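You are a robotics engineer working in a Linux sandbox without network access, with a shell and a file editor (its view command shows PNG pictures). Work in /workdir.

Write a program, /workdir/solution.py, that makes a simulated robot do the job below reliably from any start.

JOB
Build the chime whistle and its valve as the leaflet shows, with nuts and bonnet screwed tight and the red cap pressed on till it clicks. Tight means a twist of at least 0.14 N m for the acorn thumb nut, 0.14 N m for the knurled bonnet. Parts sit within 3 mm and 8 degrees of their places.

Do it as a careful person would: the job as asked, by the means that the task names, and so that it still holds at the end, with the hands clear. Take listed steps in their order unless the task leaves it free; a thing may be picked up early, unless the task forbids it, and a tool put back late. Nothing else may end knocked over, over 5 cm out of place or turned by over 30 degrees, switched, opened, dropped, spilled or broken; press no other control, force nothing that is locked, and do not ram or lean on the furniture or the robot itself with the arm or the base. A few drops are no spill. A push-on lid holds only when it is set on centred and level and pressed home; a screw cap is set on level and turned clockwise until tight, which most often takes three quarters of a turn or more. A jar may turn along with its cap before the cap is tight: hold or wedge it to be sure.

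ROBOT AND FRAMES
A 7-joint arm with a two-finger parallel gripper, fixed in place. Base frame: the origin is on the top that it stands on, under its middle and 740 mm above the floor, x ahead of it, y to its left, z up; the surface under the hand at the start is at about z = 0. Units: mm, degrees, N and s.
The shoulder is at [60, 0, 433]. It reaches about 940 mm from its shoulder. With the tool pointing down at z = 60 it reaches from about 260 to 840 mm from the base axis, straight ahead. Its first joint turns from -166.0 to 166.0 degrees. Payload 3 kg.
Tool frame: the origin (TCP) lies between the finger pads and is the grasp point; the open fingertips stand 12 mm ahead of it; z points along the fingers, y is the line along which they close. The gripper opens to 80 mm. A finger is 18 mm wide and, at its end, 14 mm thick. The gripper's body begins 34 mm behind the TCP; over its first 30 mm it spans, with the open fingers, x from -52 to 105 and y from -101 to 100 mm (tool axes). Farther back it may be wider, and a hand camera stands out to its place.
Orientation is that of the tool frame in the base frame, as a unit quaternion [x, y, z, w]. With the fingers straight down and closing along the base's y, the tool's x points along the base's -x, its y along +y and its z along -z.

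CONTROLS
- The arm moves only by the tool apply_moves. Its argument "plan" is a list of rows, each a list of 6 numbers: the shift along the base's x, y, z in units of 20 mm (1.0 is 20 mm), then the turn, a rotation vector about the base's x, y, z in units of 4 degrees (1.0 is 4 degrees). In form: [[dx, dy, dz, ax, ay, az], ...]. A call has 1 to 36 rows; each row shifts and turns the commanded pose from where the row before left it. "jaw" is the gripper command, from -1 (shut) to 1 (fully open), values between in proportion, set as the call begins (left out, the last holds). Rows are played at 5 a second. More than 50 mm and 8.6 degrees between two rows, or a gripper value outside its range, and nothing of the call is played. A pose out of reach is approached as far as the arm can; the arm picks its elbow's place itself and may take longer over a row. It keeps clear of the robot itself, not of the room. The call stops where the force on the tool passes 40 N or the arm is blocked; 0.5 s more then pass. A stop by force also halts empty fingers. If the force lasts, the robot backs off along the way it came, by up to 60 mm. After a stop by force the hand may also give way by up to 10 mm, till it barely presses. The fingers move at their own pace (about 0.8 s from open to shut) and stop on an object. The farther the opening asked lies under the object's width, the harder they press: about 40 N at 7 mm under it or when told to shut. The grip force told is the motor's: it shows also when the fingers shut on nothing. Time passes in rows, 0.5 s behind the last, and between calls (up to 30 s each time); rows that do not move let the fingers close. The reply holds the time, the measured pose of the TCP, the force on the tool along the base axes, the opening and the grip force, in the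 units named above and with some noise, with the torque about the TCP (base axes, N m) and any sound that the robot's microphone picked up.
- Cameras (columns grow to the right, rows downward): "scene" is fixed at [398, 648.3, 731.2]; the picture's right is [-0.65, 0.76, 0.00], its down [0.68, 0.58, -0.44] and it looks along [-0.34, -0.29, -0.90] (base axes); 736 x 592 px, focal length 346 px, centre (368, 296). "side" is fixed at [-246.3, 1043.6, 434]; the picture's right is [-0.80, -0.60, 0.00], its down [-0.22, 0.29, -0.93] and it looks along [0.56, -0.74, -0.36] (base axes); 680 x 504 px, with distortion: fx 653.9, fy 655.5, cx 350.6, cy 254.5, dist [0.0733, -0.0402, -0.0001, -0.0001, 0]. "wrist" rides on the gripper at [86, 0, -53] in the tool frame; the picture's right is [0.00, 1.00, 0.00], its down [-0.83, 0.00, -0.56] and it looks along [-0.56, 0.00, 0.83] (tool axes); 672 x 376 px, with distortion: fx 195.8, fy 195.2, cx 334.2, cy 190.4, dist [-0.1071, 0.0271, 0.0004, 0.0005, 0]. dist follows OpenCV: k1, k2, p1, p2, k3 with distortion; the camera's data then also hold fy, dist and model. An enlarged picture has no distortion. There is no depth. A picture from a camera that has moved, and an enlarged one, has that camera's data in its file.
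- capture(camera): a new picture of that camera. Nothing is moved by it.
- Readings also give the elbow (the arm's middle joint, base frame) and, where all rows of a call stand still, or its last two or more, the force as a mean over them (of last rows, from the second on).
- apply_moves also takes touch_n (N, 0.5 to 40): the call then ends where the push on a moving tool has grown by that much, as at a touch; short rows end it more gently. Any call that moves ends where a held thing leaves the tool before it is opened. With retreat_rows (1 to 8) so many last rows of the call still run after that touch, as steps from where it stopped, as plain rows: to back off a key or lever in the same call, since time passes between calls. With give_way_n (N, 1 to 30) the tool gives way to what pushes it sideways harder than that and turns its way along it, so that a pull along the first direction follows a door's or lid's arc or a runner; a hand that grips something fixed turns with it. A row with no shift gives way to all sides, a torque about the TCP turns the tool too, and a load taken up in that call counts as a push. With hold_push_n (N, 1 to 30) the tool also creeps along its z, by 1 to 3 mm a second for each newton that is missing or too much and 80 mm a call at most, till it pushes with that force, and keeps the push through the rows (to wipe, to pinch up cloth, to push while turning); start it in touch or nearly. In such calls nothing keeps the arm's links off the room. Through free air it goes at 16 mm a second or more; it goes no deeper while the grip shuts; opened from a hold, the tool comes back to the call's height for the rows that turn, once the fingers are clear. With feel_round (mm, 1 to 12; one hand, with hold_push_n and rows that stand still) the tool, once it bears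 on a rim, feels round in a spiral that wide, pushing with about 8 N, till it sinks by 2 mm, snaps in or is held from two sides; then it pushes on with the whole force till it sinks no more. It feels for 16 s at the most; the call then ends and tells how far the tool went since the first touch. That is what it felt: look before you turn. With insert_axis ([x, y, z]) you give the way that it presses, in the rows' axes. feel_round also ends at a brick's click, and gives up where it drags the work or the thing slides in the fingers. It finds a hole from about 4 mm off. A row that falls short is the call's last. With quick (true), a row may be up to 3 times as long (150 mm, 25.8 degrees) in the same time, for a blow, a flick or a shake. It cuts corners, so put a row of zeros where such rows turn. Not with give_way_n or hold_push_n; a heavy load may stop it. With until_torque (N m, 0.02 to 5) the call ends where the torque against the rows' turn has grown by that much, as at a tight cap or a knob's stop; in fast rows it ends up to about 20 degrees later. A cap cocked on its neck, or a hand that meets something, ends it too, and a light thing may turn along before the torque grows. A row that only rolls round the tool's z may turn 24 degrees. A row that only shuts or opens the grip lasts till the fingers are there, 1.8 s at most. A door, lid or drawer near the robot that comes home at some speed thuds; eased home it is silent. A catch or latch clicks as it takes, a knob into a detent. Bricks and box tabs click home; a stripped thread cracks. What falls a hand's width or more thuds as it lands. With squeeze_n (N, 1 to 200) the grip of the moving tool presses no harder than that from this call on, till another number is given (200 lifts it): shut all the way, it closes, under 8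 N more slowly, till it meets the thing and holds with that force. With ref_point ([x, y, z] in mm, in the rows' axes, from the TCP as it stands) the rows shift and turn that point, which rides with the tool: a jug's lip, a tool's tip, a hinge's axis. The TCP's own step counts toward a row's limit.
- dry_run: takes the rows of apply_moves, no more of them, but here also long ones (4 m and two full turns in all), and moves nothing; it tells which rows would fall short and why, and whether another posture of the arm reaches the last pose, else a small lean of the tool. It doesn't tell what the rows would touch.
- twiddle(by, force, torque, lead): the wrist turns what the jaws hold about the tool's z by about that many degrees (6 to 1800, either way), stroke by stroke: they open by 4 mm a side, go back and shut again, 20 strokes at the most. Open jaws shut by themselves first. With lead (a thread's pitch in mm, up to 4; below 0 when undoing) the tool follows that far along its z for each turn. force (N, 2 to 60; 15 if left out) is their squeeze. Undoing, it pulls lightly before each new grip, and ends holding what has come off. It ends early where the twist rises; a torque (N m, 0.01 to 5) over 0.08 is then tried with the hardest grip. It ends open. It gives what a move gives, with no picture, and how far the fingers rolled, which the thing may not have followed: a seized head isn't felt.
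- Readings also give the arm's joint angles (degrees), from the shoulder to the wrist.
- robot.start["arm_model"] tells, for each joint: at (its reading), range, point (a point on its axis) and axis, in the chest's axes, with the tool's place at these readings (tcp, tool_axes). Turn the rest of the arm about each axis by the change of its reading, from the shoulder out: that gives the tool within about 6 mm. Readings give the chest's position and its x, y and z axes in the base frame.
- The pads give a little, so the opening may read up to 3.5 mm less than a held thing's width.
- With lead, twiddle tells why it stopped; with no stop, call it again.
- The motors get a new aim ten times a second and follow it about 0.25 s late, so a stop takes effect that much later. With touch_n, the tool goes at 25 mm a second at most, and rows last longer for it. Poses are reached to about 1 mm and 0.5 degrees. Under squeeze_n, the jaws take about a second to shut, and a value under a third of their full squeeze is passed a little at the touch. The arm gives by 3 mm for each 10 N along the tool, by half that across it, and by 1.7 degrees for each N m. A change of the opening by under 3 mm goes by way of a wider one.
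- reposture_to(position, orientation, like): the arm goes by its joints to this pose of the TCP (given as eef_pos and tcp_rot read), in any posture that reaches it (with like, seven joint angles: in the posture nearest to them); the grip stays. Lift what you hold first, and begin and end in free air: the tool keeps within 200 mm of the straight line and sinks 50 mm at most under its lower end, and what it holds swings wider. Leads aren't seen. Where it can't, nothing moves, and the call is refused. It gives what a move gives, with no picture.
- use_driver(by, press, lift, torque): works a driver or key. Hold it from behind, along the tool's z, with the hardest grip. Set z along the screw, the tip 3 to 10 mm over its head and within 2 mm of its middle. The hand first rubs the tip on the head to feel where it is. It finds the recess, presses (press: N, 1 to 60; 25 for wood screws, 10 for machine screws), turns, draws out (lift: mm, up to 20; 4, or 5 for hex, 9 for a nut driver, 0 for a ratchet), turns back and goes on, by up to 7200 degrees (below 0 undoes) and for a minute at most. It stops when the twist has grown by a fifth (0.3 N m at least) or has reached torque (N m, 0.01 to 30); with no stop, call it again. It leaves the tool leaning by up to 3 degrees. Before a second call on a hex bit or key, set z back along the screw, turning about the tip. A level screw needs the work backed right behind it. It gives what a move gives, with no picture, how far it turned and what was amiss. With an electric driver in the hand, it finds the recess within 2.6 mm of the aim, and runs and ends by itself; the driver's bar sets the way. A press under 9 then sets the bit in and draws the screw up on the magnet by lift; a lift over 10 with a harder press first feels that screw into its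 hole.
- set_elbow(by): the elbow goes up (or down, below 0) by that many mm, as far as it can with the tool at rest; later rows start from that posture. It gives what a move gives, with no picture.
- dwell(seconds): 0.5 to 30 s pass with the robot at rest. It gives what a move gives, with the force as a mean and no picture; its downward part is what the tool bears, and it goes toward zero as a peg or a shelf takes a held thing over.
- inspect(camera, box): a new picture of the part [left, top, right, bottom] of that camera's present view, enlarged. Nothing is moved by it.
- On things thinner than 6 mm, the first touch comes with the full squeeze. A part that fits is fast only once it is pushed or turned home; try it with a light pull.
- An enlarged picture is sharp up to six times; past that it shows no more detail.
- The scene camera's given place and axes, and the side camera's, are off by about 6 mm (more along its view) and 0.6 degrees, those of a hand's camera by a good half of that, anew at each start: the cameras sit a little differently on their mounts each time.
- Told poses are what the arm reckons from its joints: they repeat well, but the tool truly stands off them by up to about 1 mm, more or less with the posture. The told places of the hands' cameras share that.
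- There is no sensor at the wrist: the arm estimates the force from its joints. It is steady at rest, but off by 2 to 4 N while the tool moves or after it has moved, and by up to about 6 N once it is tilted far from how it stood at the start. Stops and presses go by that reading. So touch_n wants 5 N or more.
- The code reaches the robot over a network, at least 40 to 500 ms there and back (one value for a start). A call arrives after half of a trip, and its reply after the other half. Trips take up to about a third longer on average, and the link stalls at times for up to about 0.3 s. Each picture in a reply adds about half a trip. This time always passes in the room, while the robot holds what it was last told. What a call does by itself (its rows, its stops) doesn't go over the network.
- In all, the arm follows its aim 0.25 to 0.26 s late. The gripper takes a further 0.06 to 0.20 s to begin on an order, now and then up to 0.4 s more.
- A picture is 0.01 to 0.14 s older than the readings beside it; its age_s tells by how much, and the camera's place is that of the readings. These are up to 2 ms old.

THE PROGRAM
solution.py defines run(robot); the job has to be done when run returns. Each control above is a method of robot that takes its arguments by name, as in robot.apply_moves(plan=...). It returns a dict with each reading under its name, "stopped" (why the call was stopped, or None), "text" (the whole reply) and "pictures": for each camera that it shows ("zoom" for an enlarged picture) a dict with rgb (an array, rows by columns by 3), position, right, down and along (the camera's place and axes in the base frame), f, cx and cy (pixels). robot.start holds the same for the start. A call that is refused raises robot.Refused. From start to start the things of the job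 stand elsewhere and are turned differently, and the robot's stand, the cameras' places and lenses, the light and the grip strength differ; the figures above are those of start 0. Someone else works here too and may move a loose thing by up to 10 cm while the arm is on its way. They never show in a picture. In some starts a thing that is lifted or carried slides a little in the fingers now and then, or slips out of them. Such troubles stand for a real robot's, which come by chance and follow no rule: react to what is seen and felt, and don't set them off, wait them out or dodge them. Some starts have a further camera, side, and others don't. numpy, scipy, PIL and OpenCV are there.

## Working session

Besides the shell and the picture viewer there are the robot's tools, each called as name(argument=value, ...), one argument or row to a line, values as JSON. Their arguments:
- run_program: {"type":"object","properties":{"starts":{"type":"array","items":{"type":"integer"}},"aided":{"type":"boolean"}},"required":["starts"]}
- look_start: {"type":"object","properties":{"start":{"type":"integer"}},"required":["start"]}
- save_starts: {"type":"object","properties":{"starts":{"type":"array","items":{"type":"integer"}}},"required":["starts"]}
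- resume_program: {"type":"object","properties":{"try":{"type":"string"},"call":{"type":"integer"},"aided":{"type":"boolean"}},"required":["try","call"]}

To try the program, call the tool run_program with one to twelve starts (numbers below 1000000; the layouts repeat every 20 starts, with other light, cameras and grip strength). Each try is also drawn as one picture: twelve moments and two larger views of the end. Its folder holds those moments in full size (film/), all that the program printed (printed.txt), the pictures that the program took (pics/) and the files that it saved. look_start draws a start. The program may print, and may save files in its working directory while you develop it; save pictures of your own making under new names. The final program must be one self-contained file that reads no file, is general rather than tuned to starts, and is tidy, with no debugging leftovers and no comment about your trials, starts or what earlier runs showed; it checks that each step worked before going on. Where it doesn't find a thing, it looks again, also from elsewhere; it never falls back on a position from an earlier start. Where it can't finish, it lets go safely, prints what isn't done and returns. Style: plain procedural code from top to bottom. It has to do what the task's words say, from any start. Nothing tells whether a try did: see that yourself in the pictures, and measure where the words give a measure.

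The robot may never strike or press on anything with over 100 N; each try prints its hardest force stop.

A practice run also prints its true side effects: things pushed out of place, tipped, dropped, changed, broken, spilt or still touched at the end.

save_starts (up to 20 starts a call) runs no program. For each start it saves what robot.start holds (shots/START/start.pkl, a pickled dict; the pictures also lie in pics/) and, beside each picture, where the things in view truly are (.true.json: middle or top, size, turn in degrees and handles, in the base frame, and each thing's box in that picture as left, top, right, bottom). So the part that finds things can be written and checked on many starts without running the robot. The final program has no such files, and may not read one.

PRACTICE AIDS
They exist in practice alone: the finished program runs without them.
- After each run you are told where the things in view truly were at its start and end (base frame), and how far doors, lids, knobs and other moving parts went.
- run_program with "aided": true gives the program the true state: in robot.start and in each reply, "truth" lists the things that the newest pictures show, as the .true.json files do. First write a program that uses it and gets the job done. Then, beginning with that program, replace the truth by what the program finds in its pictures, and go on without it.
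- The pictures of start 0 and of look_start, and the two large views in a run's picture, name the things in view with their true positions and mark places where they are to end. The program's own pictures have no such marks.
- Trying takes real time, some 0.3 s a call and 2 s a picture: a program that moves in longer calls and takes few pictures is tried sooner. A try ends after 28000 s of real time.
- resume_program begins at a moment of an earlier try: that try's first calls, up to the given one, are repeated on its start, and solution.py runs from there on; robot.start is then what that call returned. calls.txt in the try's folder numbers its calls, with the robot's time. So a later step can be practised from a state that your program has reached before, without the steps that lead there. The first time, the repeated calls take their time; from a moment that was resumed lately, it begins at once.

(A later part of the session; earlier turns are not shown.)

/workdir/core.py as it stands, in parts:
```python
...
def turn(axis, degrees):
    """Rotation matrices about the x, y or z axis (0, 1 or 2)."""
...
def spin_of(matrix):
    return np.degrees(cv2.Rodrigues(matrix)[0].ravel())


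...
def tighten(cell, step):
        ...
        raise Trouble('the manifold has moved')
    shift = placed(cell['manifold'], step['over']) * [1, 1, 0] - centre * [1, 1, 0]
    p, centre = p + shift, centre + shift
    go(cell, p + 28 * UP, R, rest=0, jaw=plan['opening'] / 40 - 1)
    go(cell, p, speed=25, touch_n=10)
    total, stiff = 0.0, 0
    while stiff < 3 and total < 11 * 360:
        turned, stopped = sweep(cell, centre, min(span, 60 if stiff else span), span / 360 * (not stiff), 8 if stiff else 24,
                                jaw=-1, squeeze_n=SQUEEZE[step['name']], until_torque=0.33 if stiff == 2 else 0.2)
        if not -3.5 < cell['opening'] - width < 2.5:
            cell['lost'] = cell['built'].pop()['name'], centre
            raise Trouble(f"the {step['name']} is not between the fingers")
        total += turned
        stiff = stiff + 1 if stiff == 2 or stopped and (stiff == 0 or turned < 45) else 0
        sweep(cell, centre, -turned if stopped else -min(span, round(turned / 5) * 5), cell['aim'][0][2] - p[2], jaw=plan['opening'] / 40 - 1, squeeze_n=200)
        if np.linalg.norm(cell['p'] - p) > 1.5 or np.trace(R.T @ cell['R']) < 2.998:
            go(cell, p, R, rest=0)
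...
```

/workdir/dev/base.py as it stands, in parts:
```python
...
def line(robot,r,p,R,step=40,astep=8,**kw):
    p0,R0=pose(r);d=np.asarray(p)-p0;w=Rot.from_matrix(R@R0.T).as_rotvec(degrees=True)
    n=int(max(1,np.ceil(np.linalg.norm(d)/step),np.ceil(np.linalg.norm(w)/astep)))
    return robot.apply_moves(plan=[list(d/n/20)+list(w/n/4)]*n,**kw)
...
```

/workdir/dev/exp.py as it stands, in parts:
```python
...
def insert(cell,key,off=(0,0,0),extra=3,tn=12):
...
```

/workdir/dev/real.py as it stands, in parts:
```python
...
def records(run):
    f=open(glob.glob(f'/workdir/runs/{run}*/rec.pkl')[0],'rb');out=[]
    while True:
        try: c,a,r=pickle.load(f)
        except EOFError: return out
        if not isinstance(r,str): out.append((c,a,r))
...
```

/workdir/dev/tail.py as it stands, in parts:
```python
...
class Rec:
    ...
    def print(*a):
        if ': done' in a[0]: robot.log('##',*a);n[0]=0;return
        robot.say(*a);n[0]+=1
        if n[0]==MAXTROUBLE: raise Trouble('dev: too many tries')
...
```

```bash
cd /workdir/runs/023_start100; cut -c1-200 trace.txt | awk '/## nut on the middle bell: done/{f=1} f' | grep -v "inspect\|repostu\|capture" | sed 's/apply_m plan=//; s/joi=.*//; s/squeeze_n/sq/; s/until_torque/ut/;s/  */ /g' | head -150
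```

```text
## nut on the middle bell: done
397 6x[ -34.9 28.6 -111.5 0. 0. 0. ] jaw=-0.09 -> tim=658.0 eef=[231.4, -140.2, 83.0] for=[-2.2, -1.2, -0.4] wri=[0.25, -0.23, 0.22] ope=35.9 
399 3x[ 0.5 -0.2 -49. 0. 0. 0. ] -> tim=661.0 eef=[230.9, -140.7, 33.4] for=[-1.4, -1.0, 0.7] wri=[0.33, -0.26, 0.11] ope=35.9 
400 6x[ 0. 0. -16. 0. 0. 0.] touch_n=10 -> tim=662.8 eef=[231.4, -141.0, 18.1] for=[-1.0, -1.6, 1.2] wri=[0.32, -0.25, 0.05] ope=35.9 
401 1x[0. 0. 0. 0. 0. 0.] jaw=-1.0 -> tim=663.9 eef=[231.3, -141.0, 18.2] for=[-0.6, -1.1, 0.8] wri=[0.25, -0.15, 0.05] ope=18.9 
403 3x[ 0. 0. 65. 0. 0. 0.] -> tim=665.5 eef=[231.6, -140.0, 82.9] for=[-1.3, -1.0, 0.7] wri=[0.15, -0.35, -0.08] ope=18.9 
404 4x[ 36.1 -29. 115.4 0. 0. 0. ] -> tim=667.2 eef=[267.5, -169.6, 197.8] for=[-1.1, -1.5, 1.0] wri=[0.11, -0.41, 0.14] ope=18.9 
408 4x[ 0. 0. -40. 0. 0. 0.] -> tim=674.9 eef=[360.1, 279.1, 180.2] for=[-0.4, 0.4, 1.9] wri=[0.19, -0.31, 0.3] ope=18.9 
410 3x[0. 0. 0. 0. 0. 0.] -> tim=676.9 eef=[360.1, 279.1, 180.3] for=[-0.5, 0.5, 1.1] wri=[0.13, -0.35, 0.32] ope=18.9 
413 1x[-0.7 -0.2 0.1 0. 0. 0. ] -> tim=678.5 eef=[358.9, 279.1, 180.2] for=[-0.4, 0.1, 1.0] wri=[0.17, -0.33, 0.25] ope=18.9 
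414 4x[ 0. 0. -18.1 0. 0. 0. ] -> tim=679.9 eef=[358.9, 279.0, 162.4] for=[-2.2, -1.2, 1.1] wri=[0.26, -0.56, 0.24] ope=18.9 
415 3x[ 0. 0. -8.5 0. 0. 0. ] touch_n=12 -> tim=681.2 eef=[359.4, 278.0, 157.1] for=[-0.1, -1.1, 1.0] wri=[0.05, -0.26, 0.26] ope=18.9 
 TEXT stopped in row 3: the force on the tool changed by as much as was asked; the commanded pose now lies on the row's line, as far along as the tool got
416 1x[ 0.2 -0.8 -1.2 0. 0. -0. ] -> tim=682.1 eef=[359.4, 277.9, 157.1] for=[-0.9, 1.7, 3.5] wri=[0.04, -0.24, 0.25] ope=18.9 
417 23x[ 0.6 -4.5 0. 0. 0. -90. ] -> tim=687.4 eef=[359.8, 273.9, 156.9] for=[-0.6, 2.9, 4.2] wri=[0.11, -0.03, 0.08] ope=18.9 
418 1x[0. 0. 0. 0. 0. 0.] jaw=-0.3 -> tim=688.9 eef=[359.7, 273.9, 156.8] for=[-0.8, -0.6, 1.6] wri=[-0.08, -0.11, 0.07] ope=27.9 
419 2x[ 0. 0. 20. 0. 0. 0.] -> tim=690.0 eef=[359.8, 273.3, 175.7] for=[-0.2, -1.0, 1.6] wri=[0.22, -0.14, 0.11] ope=27.9 
420 3x[ 0. 0. 22. 0. 0. 0.] -> tim=691.3 eef=[359.4, 272.7, 197.8] for=[-1.1, -2.2, 1.4] wri=[0.35, -0.43, -0.02] ope=27.9 
423 3x[0. 0. 0. 0. 0. 0.] jaw=-0.17 -> tim=695.5 eef=[357.1, 276.2, 197.7] for=[-2.0, -0.9, -1.3] wri=[0.12, -0.57, 0.28] ope=33.0 
425 1x[ 0.4 -0. -22. 0. 0. 0. ] jaw=-0.32 -> tim=697.7 eef=[357.4, 276.6, 175.9] for=[-1.0, -0.6, 0.3] wri=[-0.01, -0.48, 0.3] ope=26.8 
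426 7x[ 0. 0. -28. 0. 0. 0.] touch_n=10 -> tim=699.7 eef=[357.2, 276.5, 147.5] for=[-0.9, -1.9, 0.7] wri=[0.32, -0.26, 0.31] ope=26.8 
427 14x[ 0. 0. -0.8 0. 0. -300. ] jaw=-1 sq=28 ut=0.2 -> tim=703.7 eef=[357.4, 276.3, 146.9] for=[-1.1, -2.1, 0.6] wri=[0.2, -0.17, 0.33] ope=18.7 
428 14x[ 0. 0. 0.8 0. 0. 300. ] jaw=-0.32 sq=200 -> tim=707.4 eef=[356.7, 276.6, 147.9] for=[-0.8, -0.7, 1.7] wri=[0.03, -0.29, 0.18] ope=26.6 
429 14x[ 0. 0. -0.8 0. 0. -300. ] jaw=-1 sq=28 ut=0.2 -> tim=711.4 eef=[357.2, 276.4, 147.2] for=[-0.1, -1.8, 5.5] wri=[0.2, -0.44, 0.06] ope=19.4 
430 14x[ 0. 0. 0.8 0. 0. 300. ] jaw=-0.32 sq=200 -> tim=715.5 eef=[356.8, 276.7, 147.7] for=[0.3, -1.6, -1.4] wri=[0.28, -0.06, 0.22] ope=27.5 
431 14x[ 0. 0. -0.8 0. 0. -300. ] jaw=-1 sq=28 ut=0.2 -> tim=719.6 eef=[357.3, 276.2, 147.0] for=[-1.8, -0.4, 0.7] wri=[-0.08, -0.5, 0.26] ope=19.1 
432 14x[ 0. 0. 0.8 0. 0. 300. ] jaw=-0.32 sq=200 -> tim=723.3 eef=[357.3, 276.4, 147.7] for=[-1.2, 0.3, 2.1] wri=[0.12, -0.17, 0.19] ope=27.1 
433 14x[ 0. 0. -0.8 0. 0. -300. ] jaw=-1 sq=28 ut=0.2 -> tim=727.0 eef=[357.3, 276.2, 146.9] for=[-1.4, -1.3, 1.2] wri=[0.45, -0.28, 0.17] ope=18.7 
434 14x[ 0. 0. 0.8 0. 0. 300. ] jaw=-0.32 sq=200 -> tim=730.8 eef=[356.8, 276.6, 147.6] for=[0.2, -0.6, 0.0] wri=[0.07, -0.24, 0.0] ope=26.8 
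435 14x[ 0. 0. -0.8 0. 0. -300. ] jaw=-1 sq=28 ut=0.2 -> tim=733.2 eef=[357.9, 275.7, 147.4] for=[-0.1, -2.9, 1.9] wri=[0.39, -0.4, 0.25] ope=19.4 
 TEXT stopped in row 5: the torque grew by the amount asked; the commanded pose is now the measured one
436 4x[ 0. 0. 0. 0. 0. 64.] jaw=-0.32 sq=200 -> tim=734.9 eef=[357.4, 276.5, 147.4] for=[-1.7, -1.4, 0.4] wri=[0.31, -0.25, -0.01] ope=27.5 
437 9x[ 0. 0. 0. 0. 0. -60.] jaw=-1 sq=28 ut=0.2 -> tim=736.1 eef=[357.3, 275.7, 147.4] for=[0.0, -1.4, 1.3] wri=[0.29, -0.13, 0.26] ope=18.7 
 TEXT stopped in row 2: the torque grew by the amount asked; the commanded pose is now the measured one
438 2x[ 0. 0. 0. 0. 0. -0.2] jaw=-0.32 sq=200 -> tim=737.3 eef=[357.3, 275.7, 147.3] for=[0.2, -1.8, 0.4] wri=[0.3, -0.14, 0.24] ope=26.6 
439 9x[ 0. 0. 0. 0. 0. -60.] jaw=-1 sq=28 ut=0.33 -> tim=740.0 eef=[357.1, 276.1, 147.2] for=[-1.6, -0.2, 1.4] wri=[0.0, -0.17, 0.16] ope=18.7 
440 4x[ 0. 0. 0. 0. 0. 60.] jaw=-0.32 sq=200 -> tim=741.7 eef=[357.8, 275.9, 147.5] for=[0.0, -0.1, 0.3] wri=[0.14, -0.11, 0.22] ope=26.6 
441 2x[ 0. 0. 20. 0. 0. 0.] -> tim=742.7 eef=[357.3, 275.0, 166.9] for=[-0.7, -0.6, 1.4] wri=[0.15, -0.33, 0.17] ope=26.6 
442 3x[ 0. 0. 24. 0. 0. 0.] -> tim=744.0 eef=[357.3, 275.1, 191.2] for=[-0.8, -3.0, -0.4] wri=[0.34, -0.31, 0.11] ope=26.6 
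## nut on the large bell: done
445 6x[ -29.3 -28.8 -101.7 0. 0. 0. ] jaw=-0.31 -> tim=751.4 eef=[237.7, 175.1, 92.3] for=[-1.1, 0.2, 0.0] wri=[-0.02, -0.22, 0.33] ope=26.6 
447 3x[ 1.4 1.2 -49. 0. 0. 0. ] -> tim=753.2 eef=[238.8, 175.7, 42.9] for=[-1.3, -1.5, 1.1] wri=[0.26, -0.39, 0.09] ope=26.6 
448 6x[ 0. 0. -16. 0. 0. 0.] touch_n=10 -> tim=755.0 eef=[239.4, 176.0, 27.2] for=[-2.5, 0.7, 1.2] wri=[0.08, -0.53, 0.26] ope=26.6 
449 1x[0. 0. 0. 0. 0. 0.] jaw=-1.0 -> tim=756.3 eef=[239.4, 175.9, 27.2] for=[-2.5, 0.7, 0.7] wri=[0.05, -0.55, 0.24] ope=11.4 
451 3x[ 0. 0. 65. 0. 0. 0.] -> tim=757.9 eef=[239.4, 176.6, 92.2] for=[-0.7, -1.8, 1.3] wri=[0.28, -0.35, -0.02] ope=11.4 
452 2x[17.7 -4.5 45.3 0. 0. 0. ] -> tim=759.2 eef=[256.0, 171.9, 137.4] for=[-0.8, -0.5, 0.1] wri=[0.12, -0.27, 0.23] ope=11.4 
454 3x[-0. -0. -0. -0. 0. 0.] -> tim=765.2 eef=[393.0, 229.9, 197.4] for=[-0.2, -0.7, 0.1] wri=[0.12, 0.06, 0.2] ope=11.4 
456 6x[-27.9 -19.3 -84. 0. 0. 0. ] -> tim=767.8 eef=[364.8, 210.3, 113.6] for=[-0.2, -0.8, 0.6] wri=[0.13, -0.1, 0.22] ope=11.4 
459 1x[-1.2 -1.6 0.4 -0. 0. 0. ] -> tim=769.4 eef=[363.9, 209.2, 113.3] for=[-0.7, -1.0, 1.0] wri=[0.07, -0.02, 0.27] ope=11.4 
460 4x[ 0. 0. -18.2 0. 0. 0. ] -> tim=770.9 eef=[363.4, 209.2, 95.2] for=[1.5, -1.3, 0.0] wri=[0.13, 0.13, 0.26] ope=11.4 
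461 5x[ 0. 0. -16. 0. 0. 0.] touch_n=12 -> tim=772.5 eef=[364.2, 209.2, 79.2] for=[-0.6, 1.0, 1.2] wri=[-0.08, -0.15, 0.21] ope=11.4 
462 1x[0. 0. 0. 0. 0. 0.] jaw=-0.51 -> tim=773.6 eef=[364.1, 209.2, 79.1] for=[-0.5, 0.5, 1.3] wri=[0.0, -0.07, 0.25] ope=19.4 
463 2x[ 0. 0. 20. 0. 0. 0.] -> tim=774.7 eef=[363.4, 208.3, 99.0] for=[0.6, -0.6, 0.6] wri=[0.09, 0.12, 0.01] ope=19.4 
464 3x[0. 0. 8.3 0. 0. 0. ] -> tim=775.9 eef=[363.4, 209.2, 107.7] for=[-1.4, 0.2, 0.1] wri=[0.11, -0.33, -0.01] ope=19.4 
## spring: done
## plunger: the plunger could not be approached
466 2x[ 0. 0. 20. 0. 0. 0.] -> tim=783.9 eef=[364.0, 208.4, 127.3] for=[0.9, -0.6, -0.8] wri=[0.06, -0.02, 0.16] ope=19.4 
467 5x[ 0. 0. 56. 0. 0. 0.] -> tim=785.6 eef=[363.5, 209.1, 183.5] for=[-1.5, -1.5, 0.3] wri=[0.09, -0.16, 0.23] ope=19.4 
468 2x[36.2 25.4 39.8 0. 0. 0. ] -> tim=788.0 eef=[400.3, 233.9, 223.9] for=[0.2, -1.1, 1.1] wri=[0.05, -0.02, 0.11] ope=19.4 
473 6x[ 0. -0. -113.4 0. 0. 0. ] jaw=-0.49 -> tim=797.1 eef=[519.2, -133.5, 81.2] for=[0.0, -2.0, 0.8] wri=[0.09, -0.29, 0.13] ope=20.5 
475 3x[ 0.6 -0.1 -49. 0.2 0.4 3.7] -> tim=799.4 eef=[520.2, -132.8, 32.8] for=[-0.6, 0.1, 1.8] wri=[0.07, -0.48, 0.21] ope=20.5 
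476 6x[ 0. 0. -16. 0. 0. 0.] touch_n=10 -> tim=801.2 eef=[520.1, -133.2, 16.6] for=[-1.3, 0.4, 0.3] wri=[0.05, -0.25, 0.21] ope=20.5 
477 1x[0. 0. 0. 0. 0. 0.] jaw=-1.0 -> tim=802.3 eef=[520.1, -133.2, 16.6] for=[-1.5, 0.4, 0.3] wri=[0.08, -0.27, 0.23] ope=11.9 
479 3x[ 0. 0. 65. 0. 0. 0.] -> tim=803.9 eef=[519.6, -132.5, 82.2] for=[-0.7, -0.4, -0.1] wri=[0.06, -0.22, 0.25] ope=11.9 
480 9x[ -0.3 0.9 265.9 0. 0. 0. ] -> tim=806.6 eef=[519.6, -132.5, 347.1] for=[-2.2, -1.8, 0.6] wri=[0.11, -0.44, 0.31] ope=11.9 
485 7x[ 0. -0. -160. 0. 0. 0.] -> tim=818.1 eef=[367.4, 136.6, 209.3] for=[1.0, -1.6, -0.2] wri=[0.42, 0.14, 0.19] ope=11.9 
487 6x[ 0. 0. -94.2 0. 0. 0. ] -> tim=820.8 eef=[367.5, 136.6, 114.6] for=[-0.4, -2.3, 0.5] wri=[0.3, 0.13, -0.01] ope=11.9 
490 3x[-2.8 64.5 -0.6 0. 0. 0. ] -> tim=822.9 eef=[364.8, 201.3, 114.4] for=[-0.6, -1.0, -0.8] wri=[0.35, 0.16, 0.05] ope=11.9 
491 4x[ 0. 0. -25.4 0. 0. 0. ] -> tim=824.4 eef=[364.7, 201.3, 89.3] for=[-0.8, -2.4, -1.0] wri=[0.25, 0.2, 0.09] ope=11.9 
492 3x[ 0. 0. -11. 0. 0. 0.] touch_n=12 -> tim=825.7 eef=[365.1, 202.0, 86.1] for=[-0.4, -2.4, 2.4] wri=[0.25, -0.06, -0.07] ope=11.9 
 TEXT stopped in row 3: the force on the tool changed by as much as was asked; the commanded pose now lies on the row's line, as far along as the tool got
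493 3x[0.4 0.8 3.1 0. 0. 0. ] -> tim=827.0 eef=[365.3, 201.6, 89.0] for=[-0.2, -0.7, -1.0] wri=[0.17, 0.07, 0.16] ope=11.9 
494 3x[ 0. 0. -11. 0. 0. 0.] touch_n=12 -> tim=828.3 eef=[365.8, 202.2, 85.6] for=[-0.2, -3.0, 0.0] wri=[0.32, -0.16, 0.16] ope=11.9 
 TEXT stopped in row 3: the force on the tool changed by as much as was asked; the commanded pose now lies on the row's line, as far along as the tool got
495 3x[0.6 0.7 3.6 0. 0. 0. ] -> tim=829.6 eef=[365.9, 202.4, 89.2] for=[0.9, -2.2, -0.4] wri=[0.31, -0.06, 0.31] ope=11.9 
496 3x[ 0. 0. -11. 0. 0. 0.] touch_n=12 -> tim=830.9 eef=[366.2, 202.3, 78.4] for=[0.5, -2.9, 2.0] wri=[0.21, 0.12, 0.27] ope=11.9 
497 2x[-0.2 1.2 -1.5 0. 0. 0. ] touch_n=12 -> tim=832.0 eef=[366.3, 202.4, 78.2] for=[0.3, -5.3, 5.2] wri=[0.16, 0.11, 0.3] ope=11.9 
498 1x[0. 0. 0. 0. 0. 0.] jaw=-0.49 -> tim=833.5 eef=[366.3, 202.3, 78.2] for=[0.4, -1.7, 0.0] wri=[0.18, 0.13, 0.27] ope=20.9 
499 2x[ 0. 0. 20. 0. 0. 0.] -> tim=834.5 eef=[365.8, 203.2, 96.3] for=[-0.4, -1.1, -0.9] wri=[0.35, -0.08, 0.11] ope=20.9 
500 6x[ 0. 0. 72.2 0. 0. 0. ] -> tim=836.4 eef=[365.5, 203.7, 168.5] for=[-1.1, -2.9, 0.8] wri=[0.17, 0.16, 0.05] ope=20.9 
## plunger: done
502 7x[ -0.3 0.1 200.5 0. 0. 0. ] -> tim=842.9 eef=[365.7, 203.5, 368.8] for=[0.0, -0.7, 0.0] wri=[0.12, 0.11, 0.09] ope=20.9 
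506 10x[ -0. 0. -252. 0. 0. 0.] jaw=0.05 -> tim=852.1 eef=[375.6, -112.3, 90.1] for=[0.1, 1.8, 1.1] wri=[-0.31, -0.13, 0.19] ope=41.8 
508 3x[ 0.7 -0.2 -49. 0. 0. 0. ] -> tim=854.0 eef=[377.1, -112.4, 40.4] for=[-0.2, -0.9, 0.2] wri=[0.14, -0.18, 0.29] ope=41.8 
509 6x[ 0. 0. -16. 0. 0. 0.] touch_n=10 -> tim=855.8 eef=[376.8, -112.6, 25.2] for=[-0.5, -0.1, 0.5] wri=[-0.06, -0.21, 0.27] ope=41.8 
510 1x[0. 0. 0. 0. 0. 0.] jaw=-1.0 -> tim=857.4 eef=[376.7, -112.5, 25.1] for=[-2.4, 0.5, 1.7] wri=[0.14, -0.32, 0.22] ope=25.5 
512 3x[ 0. 0. 65. 0. 0. 0.] -> tim=859.0 eef=[375.8, -112.2, 90.1] for=[-0.9, -0.5, -1.0] wri=[0.24, -0.32, 0.35] ope=25.5 
513 2x[-1.2 0.3 45.1 0. 0. 0. ] -> tim=860.3 eef=[375.1, -111.7, 134.9] for=[-2.3, 0.9, 0.1] wri=[-0.06, -0.16, 0.36] ope=25.5 
515 3x[ 0. 0. 0. 0. 0. -0.] -> tim=864.0 eef=[377.4, 200.1, 196.7] for=[-0.9, 0.5, -1.3] wri=[0.02, -0.21, 0.14] ope=25.5 
517 4x[ 0. 0. -40. 0. 0. 0.] -> tim=866.3 eef=[377.2, 199.6, 157.4] for=[-0.5, -0.3, -2.2] wri=[0.1, -0.18, 0.32] ope=25.5 
520 1x[-13. 10.9 0.3 0. 0. 0. ] -> tim=868.0 eef=[364.5, 210.6, 156.9] for=[-2.2, 0.5, -2.4] wri=[-0.15, -0.42, 0.18] ope=25.5 
521 5x[ 0. 0. -42.3 0. 0. 0. ] -> tim=869.7 eef=[364.6, 210.6, 115.2] for=[-2.1, -0.7, 0.2] wri=[0.19, -0.44, 0.44] ope=25.5 
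522 3x[ 0. 0. -11. 0. 0. 0.] touch_n=12 -> tim=871.0 eef=[364.2, 210.8, 104.6] for=[0.8, -1.0, 1.2] wri=[0.16, -0.06, 0.26] ope=25.5 
523 6x[ 0.5 0.2 -21.7 0. 0. 0. ] touch_n=12 -> tim=872.9 eef=[365.1, 210.7, 85.2] for=[-1.9, -0.7, 6.2] wri=[-0.22, -0.09, 0.26] ope=25.3 
524 1x[-0.1 -0.1 1.6 -0. 0. 0.1] -> tim=873.7 eef=[365.1, 210.7, 85.2] for=[-1.0, -0.2, 3.3] wri=[-0.2, -0.01, 0.25] ope=25.3 
525 2x[ -0.1 0.1 0. -0. 0. -10. ] -> tim=874.8 eef=[365.2, 210.8, 85.2] for=[-1.3, -1.3, 3.5] wri=[0.22, -0.14, 0.12] ope=25.3 
526 1x[0. 0. 0. 0. 0. 0.] jaw=-0.15 -> tim=876.8 eef=[365.2, 210.7, 85.2] for=[1.0, -1.0, -0.7] wri=[0.22, -0.16, 0.01] ope=34.3 
527 2x[ 0. 0. 20. 0. 0. 0.] -> tim=877.9 eef=[364.8, 210.7, 103.8] for=[-0.9, 0.4, 0.6] wri=[0.03, -0.14, 0.44] ope=34.3 
528 4x[ 0. 0. 38. 0. 0. 0.] -> tim=879.4 eef=[364.7, 210.7, 142.0] for=[-1.5, -0.2, 0.0] wri=[0.04, -0.21, 0.03] ope=34.3 
530 2x[-0.3 -0.1 50. 0. 0. 0. ] -> tim=881.1 eef=[364.2, 210.5, 192.0] for=[0.3, -0.4, -1.1] wri=[0.05, -0.15, 0.16] ope=34.3 
533 4x[ 0. -0. -53.7 -0. -0. -0. ] jaw=-0.03 -> tim=889.3 eef=[365.7, 210.8, 139.5] for=[-1.7, -0.8, 1.1] wri=[0.24, -0.23, 0.02] ope=39.4 
535 1x[ -0.7 0.2 -22. 0. 0. 0. ] jaw=-0.18 -> tim=891.5 eef=[365.7, 211.0, 117.8] for=[-1.0, -1.8, -0.3] wri=[0.18, -0.09, 0.27] ope=33.4 
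536 7x[ 0. 0. -28. 0. 0. 0.] touch_n=10 -> tim=893.6 eef=[365.9, 211.2, 89.4] for=[-0.5, -2.2, -0.4] wri=[0.15, -0.17, 0.16] ope=33.4 
537 14x[ -1.3 -0.2 -0.3 0. 0. -100. ] jaw=-1 sq=24 ut=0.2 -> tim=897.4 eef=[365.9, 210.7, 89.2] for=[0.0, -0.3, -0.7] wri=[0.05, -0.31, 0.27] ope=25.5 
 TEXT stopped in row 11: the torque grew by the amount asked; the commanded pose is now the measured one
538 9x[ 0.7 0.4 0. 0. 0. 59.5] jaw=-0.18 sq=200 -> tim=900.3 eef=[366.3, 211.5, 89.7] for=[0.1, -0.4, -0.8] wri=[0.08, 0.0, 0.06] ope=32.6 
539 9x[ -0.7 -0.4 0. 0. 0. -60. ] jaw=-1 sq=24 ut=0.2 -> tim=902.8 eef=[365.6, 210.5, 89.3] for=[-1.2, -0.8, 0.3] wri=[0.04, -0.13, 0.14] ope=25.3 
 TEXT stopped in row 4: the torque grew by the amount asked; the commanded pose is now the measured one
540 3x[ 0.1 0.1 0. 0. 0. 12.3] jaw=-0.18 sq=200 -> tim=904.3 eef=[365.6, 211.0, 89.0] for=[-1.9, -2.4, -0.3] wri=[0.31, -0.22, 0.07] ope=33.2 
541 9x[ -0.7 -0.4 0. 0. 0. -60. ] jaw=-1 sq=24 ut=0.33 -> tim=908.1 eef=[365.7, 210.6, 88.8] for=[2.5, 0.2, 0.5] wri=[0.28, 0.05, 0.22] ope=25.5 
542 9x[ 0.7 0.4 0. 0. 0. 60. ] jaw=-0.18 sq=200 -> tim=910.8 eef=[366.1, 210.8, 89.6] for=[-1.1, -1.6, 2.0] wri=[0.09, -0.25, 0.07] ope=32.6 
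543 2x[ 0. 0. 20. 0. 0. 0.] -> tim=911.9 eef=[365.7, 210.9, 109.3] for=[0.3, -1.3, 0.1] wri=[0.19, -0.13, 0.22] ope=32.6 
544 6x[ 0. 0. 83.7 0. 0. 0. ] -> tim=913.8 eef=[366.0, 210.9, 193.1] for=[-0.3, 0.4, 0.1] wri=[-0.04, -0.08, 0.34] ope=32.6 
## bonnet: done
546 3x[23.9 16.1 70.4 0. 0. 0. ] -> tim=916.7 eef=[389.9, 227.1, 263.3] for=[0.9, -1.1, 0.0] wri=[0.16, -0.09, 0.19] ope=32.6 
548 8x[ 0. -0. -171. 0. 0. 0.] jaw=-0.05 -> tim=921.8 eef=[463.1, -18.6, 90.7] for=[-1.6, -1.9, -1.9] wri=[0.3, -0.26, 0.25] ope=37.4 
550 3x[ 0.5 -0.6 -49. 0. 0. 0. ] -> tim=923.5 eef=[464.7, -18.5, 41.9] for=[-1.4, -0.5, 1.7] wri=[0.27, -0.21, 0.31] ope=37.4 
551 6x[ 0. 0. -16. 0. 0. 0.] touch_n=10 -> tim=925.4 eef=[464.3, -18.5, 26.2] for=[-1.5, -0.1, -1.2] wri=[0.01, -0.38, 0.25] ope=37.4 
552 1x[0. 0. 0. 0. 0. 0.] jaw=-1.0 -> tim=926.7 eef=[464.2, -18.5, 26.2] for=[-1.5, -0.5, -0.3] wri=[0.02, -0.4, 0.25] ope=20.7 
554 3x[ 0. 0. 65. 0. 0. 0.] -> tim=928.3 eef=[463.4, -19.0, 91.4] for=[-0.9, -0.7, -1.3] wri=[0.27, -0.07, 0.12] ope=20.7 
555 4x[ -0.7 0. 105.2 0. 0. 0. ] -> tim=929.8 eef=[463.1, -19.3, 196.5] for=[-1.3, -0.7, 0.0] wri=[0.15, -0.24, 0.16] ope=20.7 
557 3x[ 0. -0. -0. 0. 0. 0.] -> tim=933.1 eef=[364.6, 212.3, 188.1] for=[-1.5, -0.7, 0.8] wri=[0.16, -0.21, 0.27] ope=20.7 
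559 4x[ 0. 0. -40. 0. 0. 0.] -> tim=935.3 eef=[364.0, 211.9, 148.2] for=[0.6, -0.7, 1.2] wri=[0.16, 0.1, 0.22] ope=20.7 
562 1x[ 1.3 -1.6 0. 0. 0. 0. ] -> tim=937.0 eef=[365.8, 210.6, 148.4] for=[-0.2, -2.4, -0.3] wri=[0.35, -0.06, 0.22] ope=20.7 
563 4x[ 0. 0. -18. 0. 0. 0.] -> tim=938.5 eef=[365.5, 210.9, 130.4] for=[-0.2, -0.4, 0.4] wri=[0.28, -0.04, 0.21] ope=20.7 
564 3x[ 0. 0. -11. 0. 0. 0.] touch_n=18 -> tim=939.7 eef=[365.6, 210.9, 119.4] for=[0.2, -2.0, -1.4] wri=[0.19, -0.15, 0.35] ope=20.7 
565 3x[-1.8 2.3 -4.5 0. 0. 0. ] touch_n=18 -> tim=941.0 eef=[365.1, 212.3, 117.7] for=[-0.1, -4.3, 7.7] wri=[0.15, -0.12, 0.18] ope=20.7 
566 1x[0. 0. 0. 0. 0. 0.] jaw=-0.25 -> tim=943.0 eef=[364.9, 212.1, 118.1] for=[-0.1, -0.8, -0.5] wri=[0.12, -0.22, 0.3] ope=29.7 
567 2x[ 0. 0. 20. 0. 0. 0.] -> tim=944.0 eef=[364.0, 212.4, 134.7] for=[-0.3, -0.4, -0.4] wri=[0.16, -0.01, 0.28] ope=29.7 
568 3x[ 0. 0. 13.8 0. 0. 0. ] -> tim=945.3 eef=[364.0, 212.7, 148.1] for=[-0.1, -0.7, -1.3] wri=[0.18, -0.14, 0.17] ope=29.7 
571 3x[ 0. 0. -0. 0. 0. 0.] jaw=-1.0 -> tim=949.3 eef=[364.1, 212.5, 158.8] for=[-1.9, -0.3, -1.0] wri=[0.0, -0.08, 0.04] ope=0.0 
573 3x[ 0. 0. -20. 0. 0. 0.] -> tim=951.4 eef=[363.8, 211.7, 138.7] for=[0.2, -1.6, -0.8] wri=[0.33, -0.1, 0.14] ope=0.0 
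574 14x[ 0. 0. -26. 0. 0. 0.] touch_n=25 -> tim=954.0 eef=[364.6, 213.3, 130.6] for=[-0.1, -2.0, 2.5] wri=[0.3, -0.05, 0.28] ope=0.0 
 TEXT heard: snap | stopped in row 10: the force on the tool changed by as much as was asked; the commanded pose now lies on the row's line, as far along as the tool got
575 2x[ 0. 0. 20. 0. 0. 0.] -> tim=955.1 eef=[363.6, 212.1, 149.6] for=[-1.3, 0.2, 0.7] wri=[0.07, 0.01, 0.27] ope=0.0 
576 4x[ 0. 0. 31.4 0. 0. 0. ] -> tim=956.6 eef=[364.4, 211.8, 181.2] for=[-0.6, -0.9, 0.2] wri=[0.14, -0.21, 0.02] ope=0.0 
## red cap: done
578 1x[0. 0. 0. 0. 0. 0.] jaw=-0.82 sq=200 -> tim=958.1 eef=[364.4, 211.9, 181.1] for=[-0.6, -1.5, 0.5] wri=[0.19, -0.22, 0.07] ope=7.9 
579 2x[ 0. 0. 20. 0. 0. 0.] -> tim=959.1 eef=[364.0, 211.9, 201.4] for=[-1.0, -0.3, -0.5] wri=[0.07, -0.03, 0.28] ope=7.9 
580 3x[ 0. 0. 10. 0. 0. 0.] -> tim=960.4 eef=[363.8, 211.9, 211.5] for=[0.0, -0.5, 1.2] wri=[0.17, 0.01, 0.32] ope=7.9 
581 1x[0. 0. 0. 0. 0. 0.] jaw=1.0 -> tim=961.9 eef=[363.8, 211.9, 211.4] for=[-0.1, -0.7, 1.1] wri=[0.21, -0.03, 0.31] ope=80.1 
## end, real 2306 cpu 101
```

```bash
cd /workdir/runs; grep -l twiddle */calls.txt | head; grep -h -A2 "twiddle" */trace.txt 2>/dev/null | cut -c1-260 | head -30; for d in $(grep -l twiddle */calls.txt | head -4); do dd=$(dirname $d); echo $dd; grep twiddle $d | cut -c1-200 | head -8; grep -i -A1 "twid\|rolled" $dd/printed.txt | cut -c1-300 | head -14; done
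```

```text
003_start0/calls.txt
010_start32/calls.txt
012_start32/calls.txt
014_start32/calls.txt
015_start52/calls.txt
016_start32/calls.txt
017_start32/calls.txt
111 twiddle {'by': 720, 'force': 25, 'torque': 0.2, 'lead': 1.0} -> {'time': 203.1, 'stopped': None, 'eef_pos': [492.0, -28.9, 121.7], 'force': [-0.8, 0.0, -1.1], 'wrist_torque': [0.08, -0.13, -0.11], 'opening': 30.8, 'grasp_force': 0.1, 'joint angles': [10.3,
    TEXT ] | fingers rolled: 720.0 | strokes: 5
## tw [492.0, -28.9, 121.7] 203.1 ]
--
112 twiddle {'by': 720, 'force': 25, 'torque': 0.2, 'lead': 1.0} -> {'time': 253.3, 'stopped': None, 'eef_pos': [491.5, -29.1, 118.9], 'force': [-1.1, -1.5, -0.2], 'wrist_torque': [0.17, -0.27, -0.07], 'opening': 30.8, 'grasp_force': 0.0, 'joint angles': [1.3,
    TEXT ] | fingers rolled: 720.0 | strokes: 6
## tw [491.5, -29.1, 118.9] 253.3 ]
--
113 twiddle {'by': 720, 'force': 25, 'torque': 0.2, 'lead': 1.0} -> {'time': 302.8, 'stopped': None, 'eef_pos': [491.3, -29.0, 118.5], 'force': [-0.6, -1.5, -0.1], 'wrist_torque': [0.2, -0.13, 0.11], 'opening': 30.7, 'grasp_force': 0.1, 'joint angles': [-2.1, 
    TEXT ] | fingers rolled: 720.0 | strokes: 6
## tw [491.3, -29.0, 118.5] 302.8 ]
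--
115 twiddle {'by': 360, 'force': 15, 'torque': 0.2, 'lead': 1.0} -> {'time': 335.9, 'stopped': None, 'eef_pos': [491.5, -28.9, 121.0], 'force': [-0.9, -1.1, 0.1], 'wrist_torque': [0.19, -0.24, 0.04], 'opening': 30.5, 'grasp_force': 0.0, 'joint angles': [-1.4, 
    TEXT ] | fingers rolled: 360.0 | strokes: 4
## {'by': 360, 'force': 15, 'torque': 0.2, 'lead': 1.0} az -179.3 [491.5 -28.9 121. ] F [-0.9, -1.1, 0.1] T 0.04 o 30.5 q57 [6.0, -9.3] t 335.9 None []
--
116 twiddle {'by': 60, 'force': 15, 'torque': 0.3, 'lead': 1.0} -> {'time': 343.4, 'stopped': None, 'eef_pos': [491.3, -28.4, 121.2], 'force': [-1.3, -1.2, -0.1], 'wrist_torque': [0.28, -0.23, 0.09], 'opening': 31.1, 'grasp_force': 0.0, 'joint angles': [12.8, 
    TEXT ] | fingers rolled: 60.0 | strokes: 1
## {'by': 60, 'force': 15, 'torque': 0.3, 'lead': 1.0} az 120.7 [491.3 -28.4 121.2] F [-1.3, -1.2, -0.1] T 0.09 o 31.1 q57 [24.8, 37.1] t 343.4 None []
--
117 twiddle {'by': 60, 'force': 15, 'torque': 0.6, 'lead': 1.0} -> {'time': 350.3, 'stopped': None, 'eef_pos': [491.6, -29.0, 121.1], 'force': [-1.3, -1.2, -2.2], 'wrist_torque': [0.32, -0.26, 0.08], 'opening': 31.0, 'grasp_force': 0.1, 'joint angles': [25.8, 
    TEXT ] | fingers rolled: 60.0 | strokes: 1
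## {'by': 60, 'force': 15, 'torque': 0.6, 'lead': 1.0} az 60.7 [491.6 -29.  121.1] F [-1.3, -1.2, -2.2] T 0.08 o 31.0 q57 [40.9, 85.2] t 350.3 None []
--
101 twiddle {'by': 90, 'force': 15, 'torque': 0.2, 'lead': 1.5} -> {'time': 164.4, 'stopped': 'the twist at the wrist rose to the torque asked for', 'eef_pos': [355.0, 95.1, 84.7], 'force': [-0.3, 2.4, -1.3], 'wrist_torque': [-0.05, -0.11, 0.19], 'opening': 40
    TEXT ] | fingers rolled: 60.0 | strokes: 2 | stopped: the twist at the wrist rose to the torque asked for
## {'by': 90, 'force': 15, 'torque': 0.2, 'lead': 1.5} az -113.1 [355.   95.1  84.7] F [-0.3, 2.4, -1.3] T 0.19 o 40.0 q57 [11.5, -57.7] t 164.4 the twist at the wrist rose to the torque asked for []
--
103 twiddle {'by': 90, 'force': 15, 'torque': 0.2, 'lead': 1.5} -> {'time': 181.3, 'stopped': 'the twist at the wrist rose to the torque asked for', 'eef_pos': [354.2, 94.7, 83.6], 'force': [1.2, 0.9, -0.9], 'wrist_torque': [0.06, 0.15, 0.33], 'opening': 40.4,
    TEXT ] | fingers rolled: 59.0 | strokes: 2 | stopped: the twist at the wrist rose to the torque asked for
003_start0
11 22.7 s twiddle
fingers rolled: 0.0
strokes: 0
stopped: the jaws are shut, and hold nothing ['stopped', 'text', 'time', 'eef_pos', 'tcp_rot', 'force', 'mean force', 'wrist_torque', 'opening', 'grasp_force', 'joint angles', 'elbow', 'chest position', 'chest axes', 'fingers rolled', 'strokes', 'pictures']
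010_start32
111 203.1 s twiddle
112 253.3 s twiddle
113 302.8 s twiddle
fingers rolled: 720.0
strokes: 5 -23.5
--
fingers rolled: 720.0
strokes: 6 -14.6
--
fingers rolled: 720.0
strokes: 6 -11.9
012_start32
111 203.1 s twiddle
112 253.3 s twiddle
113 302.8 s twiddle
014_start32
111 203.1 s twiddle
112 253.3 s twiddle
113 302.8 s twiddle
115 335.9 s twiddle
116 343.4 s twiddle
117 350.3 s twiddle
    ] | fingers rolled: 360.0 | strokes: 4 ['elbow', 'chest position', 'chest axes', 'fingers rolled', 'strokes']
{'by': 60, 'force': 15, 'torque': 0.3, 'lead': 1.0} az 120.7 [491.3 -28.4 121.2] F [-1.3, -1.2, -0.1] T 0.09 o 31.1 q57 [24.8, 37.1] t 343.4 None []
    ] | fingers rolled: 60.0 | strokes: 1 ['elbow', 'chest position', 'chest axes', 'fingers rolled', 'strokes']
{'by': 60, 'force': 15, 'torque': 0.6, 'lead': 1.0} az 60.7 [491.6 -29.  121.1] F [-1.3, -1.2, -2.2] T 0.08 o 31.0 q57 [40.9, 85.2] t 350.3 None []
    ] | fingers rolled: 60.0 | strokes: 1 ['elbow', 'chest position', 'chest axes', 'fingers rolled', 'strokes']
free az -118.8 [491.3 -28.6 121.3] F [0.0, -0.5, -0.5] T 0.04 o 31.0 q57 [-16.3, -52.7] t 356.2 None [[230.0, -190.0]]
```

```bash
cd /workdir; export OMP_NUM_THREADS=1; cat > dev/tq.py <<'E'
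import sys;sys.path.insert(0,'/workdir/dev')
from real import *
for run in sys.argv[1:]:
    R=records(run);line=[];tot=0;print(run);prev=None;last=-9
    for n,(c,a,r) in enumerate(R):
        if c=='apply_moves' and 'until_torque' in a:
            if n-last>4 and line: print('  ',' '.join(line),'| total',round(tot));line=[];tot=0
            last=n;P=np.array(a['plan']);want=-P[:,5].sum()*4
            Rr=Rotation.from_quat(r['tcp_rot']).as_matrix();t=want/2-spin_of(Rr@(turn(2,-want/2)@prev).T)[2];tot+=t
            if not line: line.append(f"[{n} z{r['eef_pos'][2]:.0f} tilt{np.degrees(np.arccos(-Rr[2,2])):.0f} span{want:.0f}]")
            line.append((f"{t:.0f}{'!' if r['stopped'] else ''}"+('H' if a['until_torque']>.3 else '')+f"({r['wrist_torque'][2]:.2f})"))
        if 'tcp_rot' in r: prev=Rotation.from_quat(r['tcp_rot']).as_matrix()
    print('  ',' '.join(line),'| total',round(tot))
E
python3 dev/tq.py 023_start100 023_start101 023_start111 023_start113 $(cd runs; ls -d 020*)
```

```text
023_start100
   [314 z120 tilt0 span300] 300(0.04) 301(0.11) 66!(0.13) 61(0.09) 301(0.01) 301(0.24) 301(0.13) 185!(0.09) 32!(0.39) 60H(0.11) | total 1908
   [371 z133 tilt0 span300] 300(0.09) 301(0.10) 27!(0.21) 60(0.22) 301(0.13) 301(0.14) 301(0.17) 12!(0.25) 21!(0.28) 60H(0.26) | total 1684
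   [427 z147 tilt0 span300] 300(0.33) 301(0.06) 300(0.26) 301(0.17) 64!(0.25) 0!(0.26) 60H(0.16) | total 1327
   [537 z89 tilt8 span100] 59!(0.27) 13!(0.14) 60H(0.22) | total 132
023_start101
   [315 z120 tilt0 span300] 301(0.01) 301(0.09) 301(-0.06) 301(0.03) 300(0.00) 301(-0.13) 245!(0.04) 61(0.12) 128!(-0.01) 60(-0.03) 300(-0.03) 47!(0.03) 60(0.16) 206!(0.14) 60(-0.15) 300(0.01) 46!(0.08) 60(-0.10) 44!(-0.10) 60(0.04) 134!(-0.07) 22!(-0.05) | total 3639
   [396 z121 tilt0 span300] 51!(-0.20) 60(0.04) 30!(0.11) 22!(0.09) 60H(0.00) | total 224
   [440 z133 tilt0 span300] 289!(0.07) 60(-0.14) 300(0.05) 300(-0.07) 301(-0.02) 301(-0.02) 301(0.06) 171!(0.22) 60(0.03) 152!(0.07) 60(0.08) 218!(0.03) 17!(0.01) 60H(-0.03) | total 2591
   [507 z148 tilt0 span300] 300(0.04) 301(0.04) 301(-0.04) 300(-0.03) 301(0.25) 301(-0.02) 301(0.01) 87!(0.02) 54!(-0.02) 6!(-0.02) 11!(-0.09) 60H(0.07) | total 2323
   [612 z90 tilt8 span100] 100(0.03) 100(0.06) 100(0.04) 100(0.00) 100(0.07) 100(0.03) 100(0.12) 100(-0.02) 101(0.07) 13!(0.15) 60(-0.07) 65!(0.15) 60(-0.14) 100(0.08) 100(-0.14) 71!(0.08) 2!(-0.04) 30!H(0.01) | total 1403
023_start111
   [364 z120 tilt0 span300] 301(0.07) 301(0.00) 301(0.04) 301(0.25) 301(0.13) 301(0.00) 239!(-0.02) 10!(-0.09) 60H(0.21) | total 2113
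   [416 z133 tilt0 span300] 301(0.08) 301(0.09) 301(0.05) 301(0.11) 301(0.07) 301(0.23) 168!(0.00) 60(0.13) 17!(0.18) 23!(0.00) 15!H(-0.08) | total 2088
023_start113
   [301 z120 tilt0 span300] 300(0.11) 301(0.06) 300(-0.01) 105!(0.04) 60(-0.06) 168!(0.12) 60(0.01) 300(0.03) 148!(0.12) 60(0.03) 124!(0.33) 19!(0.33) 60H(-0.01) | total 2006
020_start12
   [181 z133 tilt0 span300] 300(0.05) 301(0.00) 301(-0.04) 301(0.01) 301(0.01) 301(-0.03) 243!(0.04) 21!(-0.03) 60H(0.03) | total 2128
   [284 z83 tilt0 span110] 110(0.12) 111(0.01) 111(0.09) 110(-0.01) 110(-0.02) 110(-0.14) 111(0.02) 110(-0.02) 110(-0.06) 111(0.12) 111(-0.01) 110(0.03) 89!(0.04) 6!(0.03) 60H(0.19) | total 1480
020_start20
    | total 0
020_start21
   [183 z120 tilt0 span300] 300(-0.07) 301(-0.05) 301(0.00) 301(-0.04) 301(0.01) 301(0.04) 200!(0.05) 22!(0.04) 60H(0.02) | total 2086
020_start31
    | total 0
```

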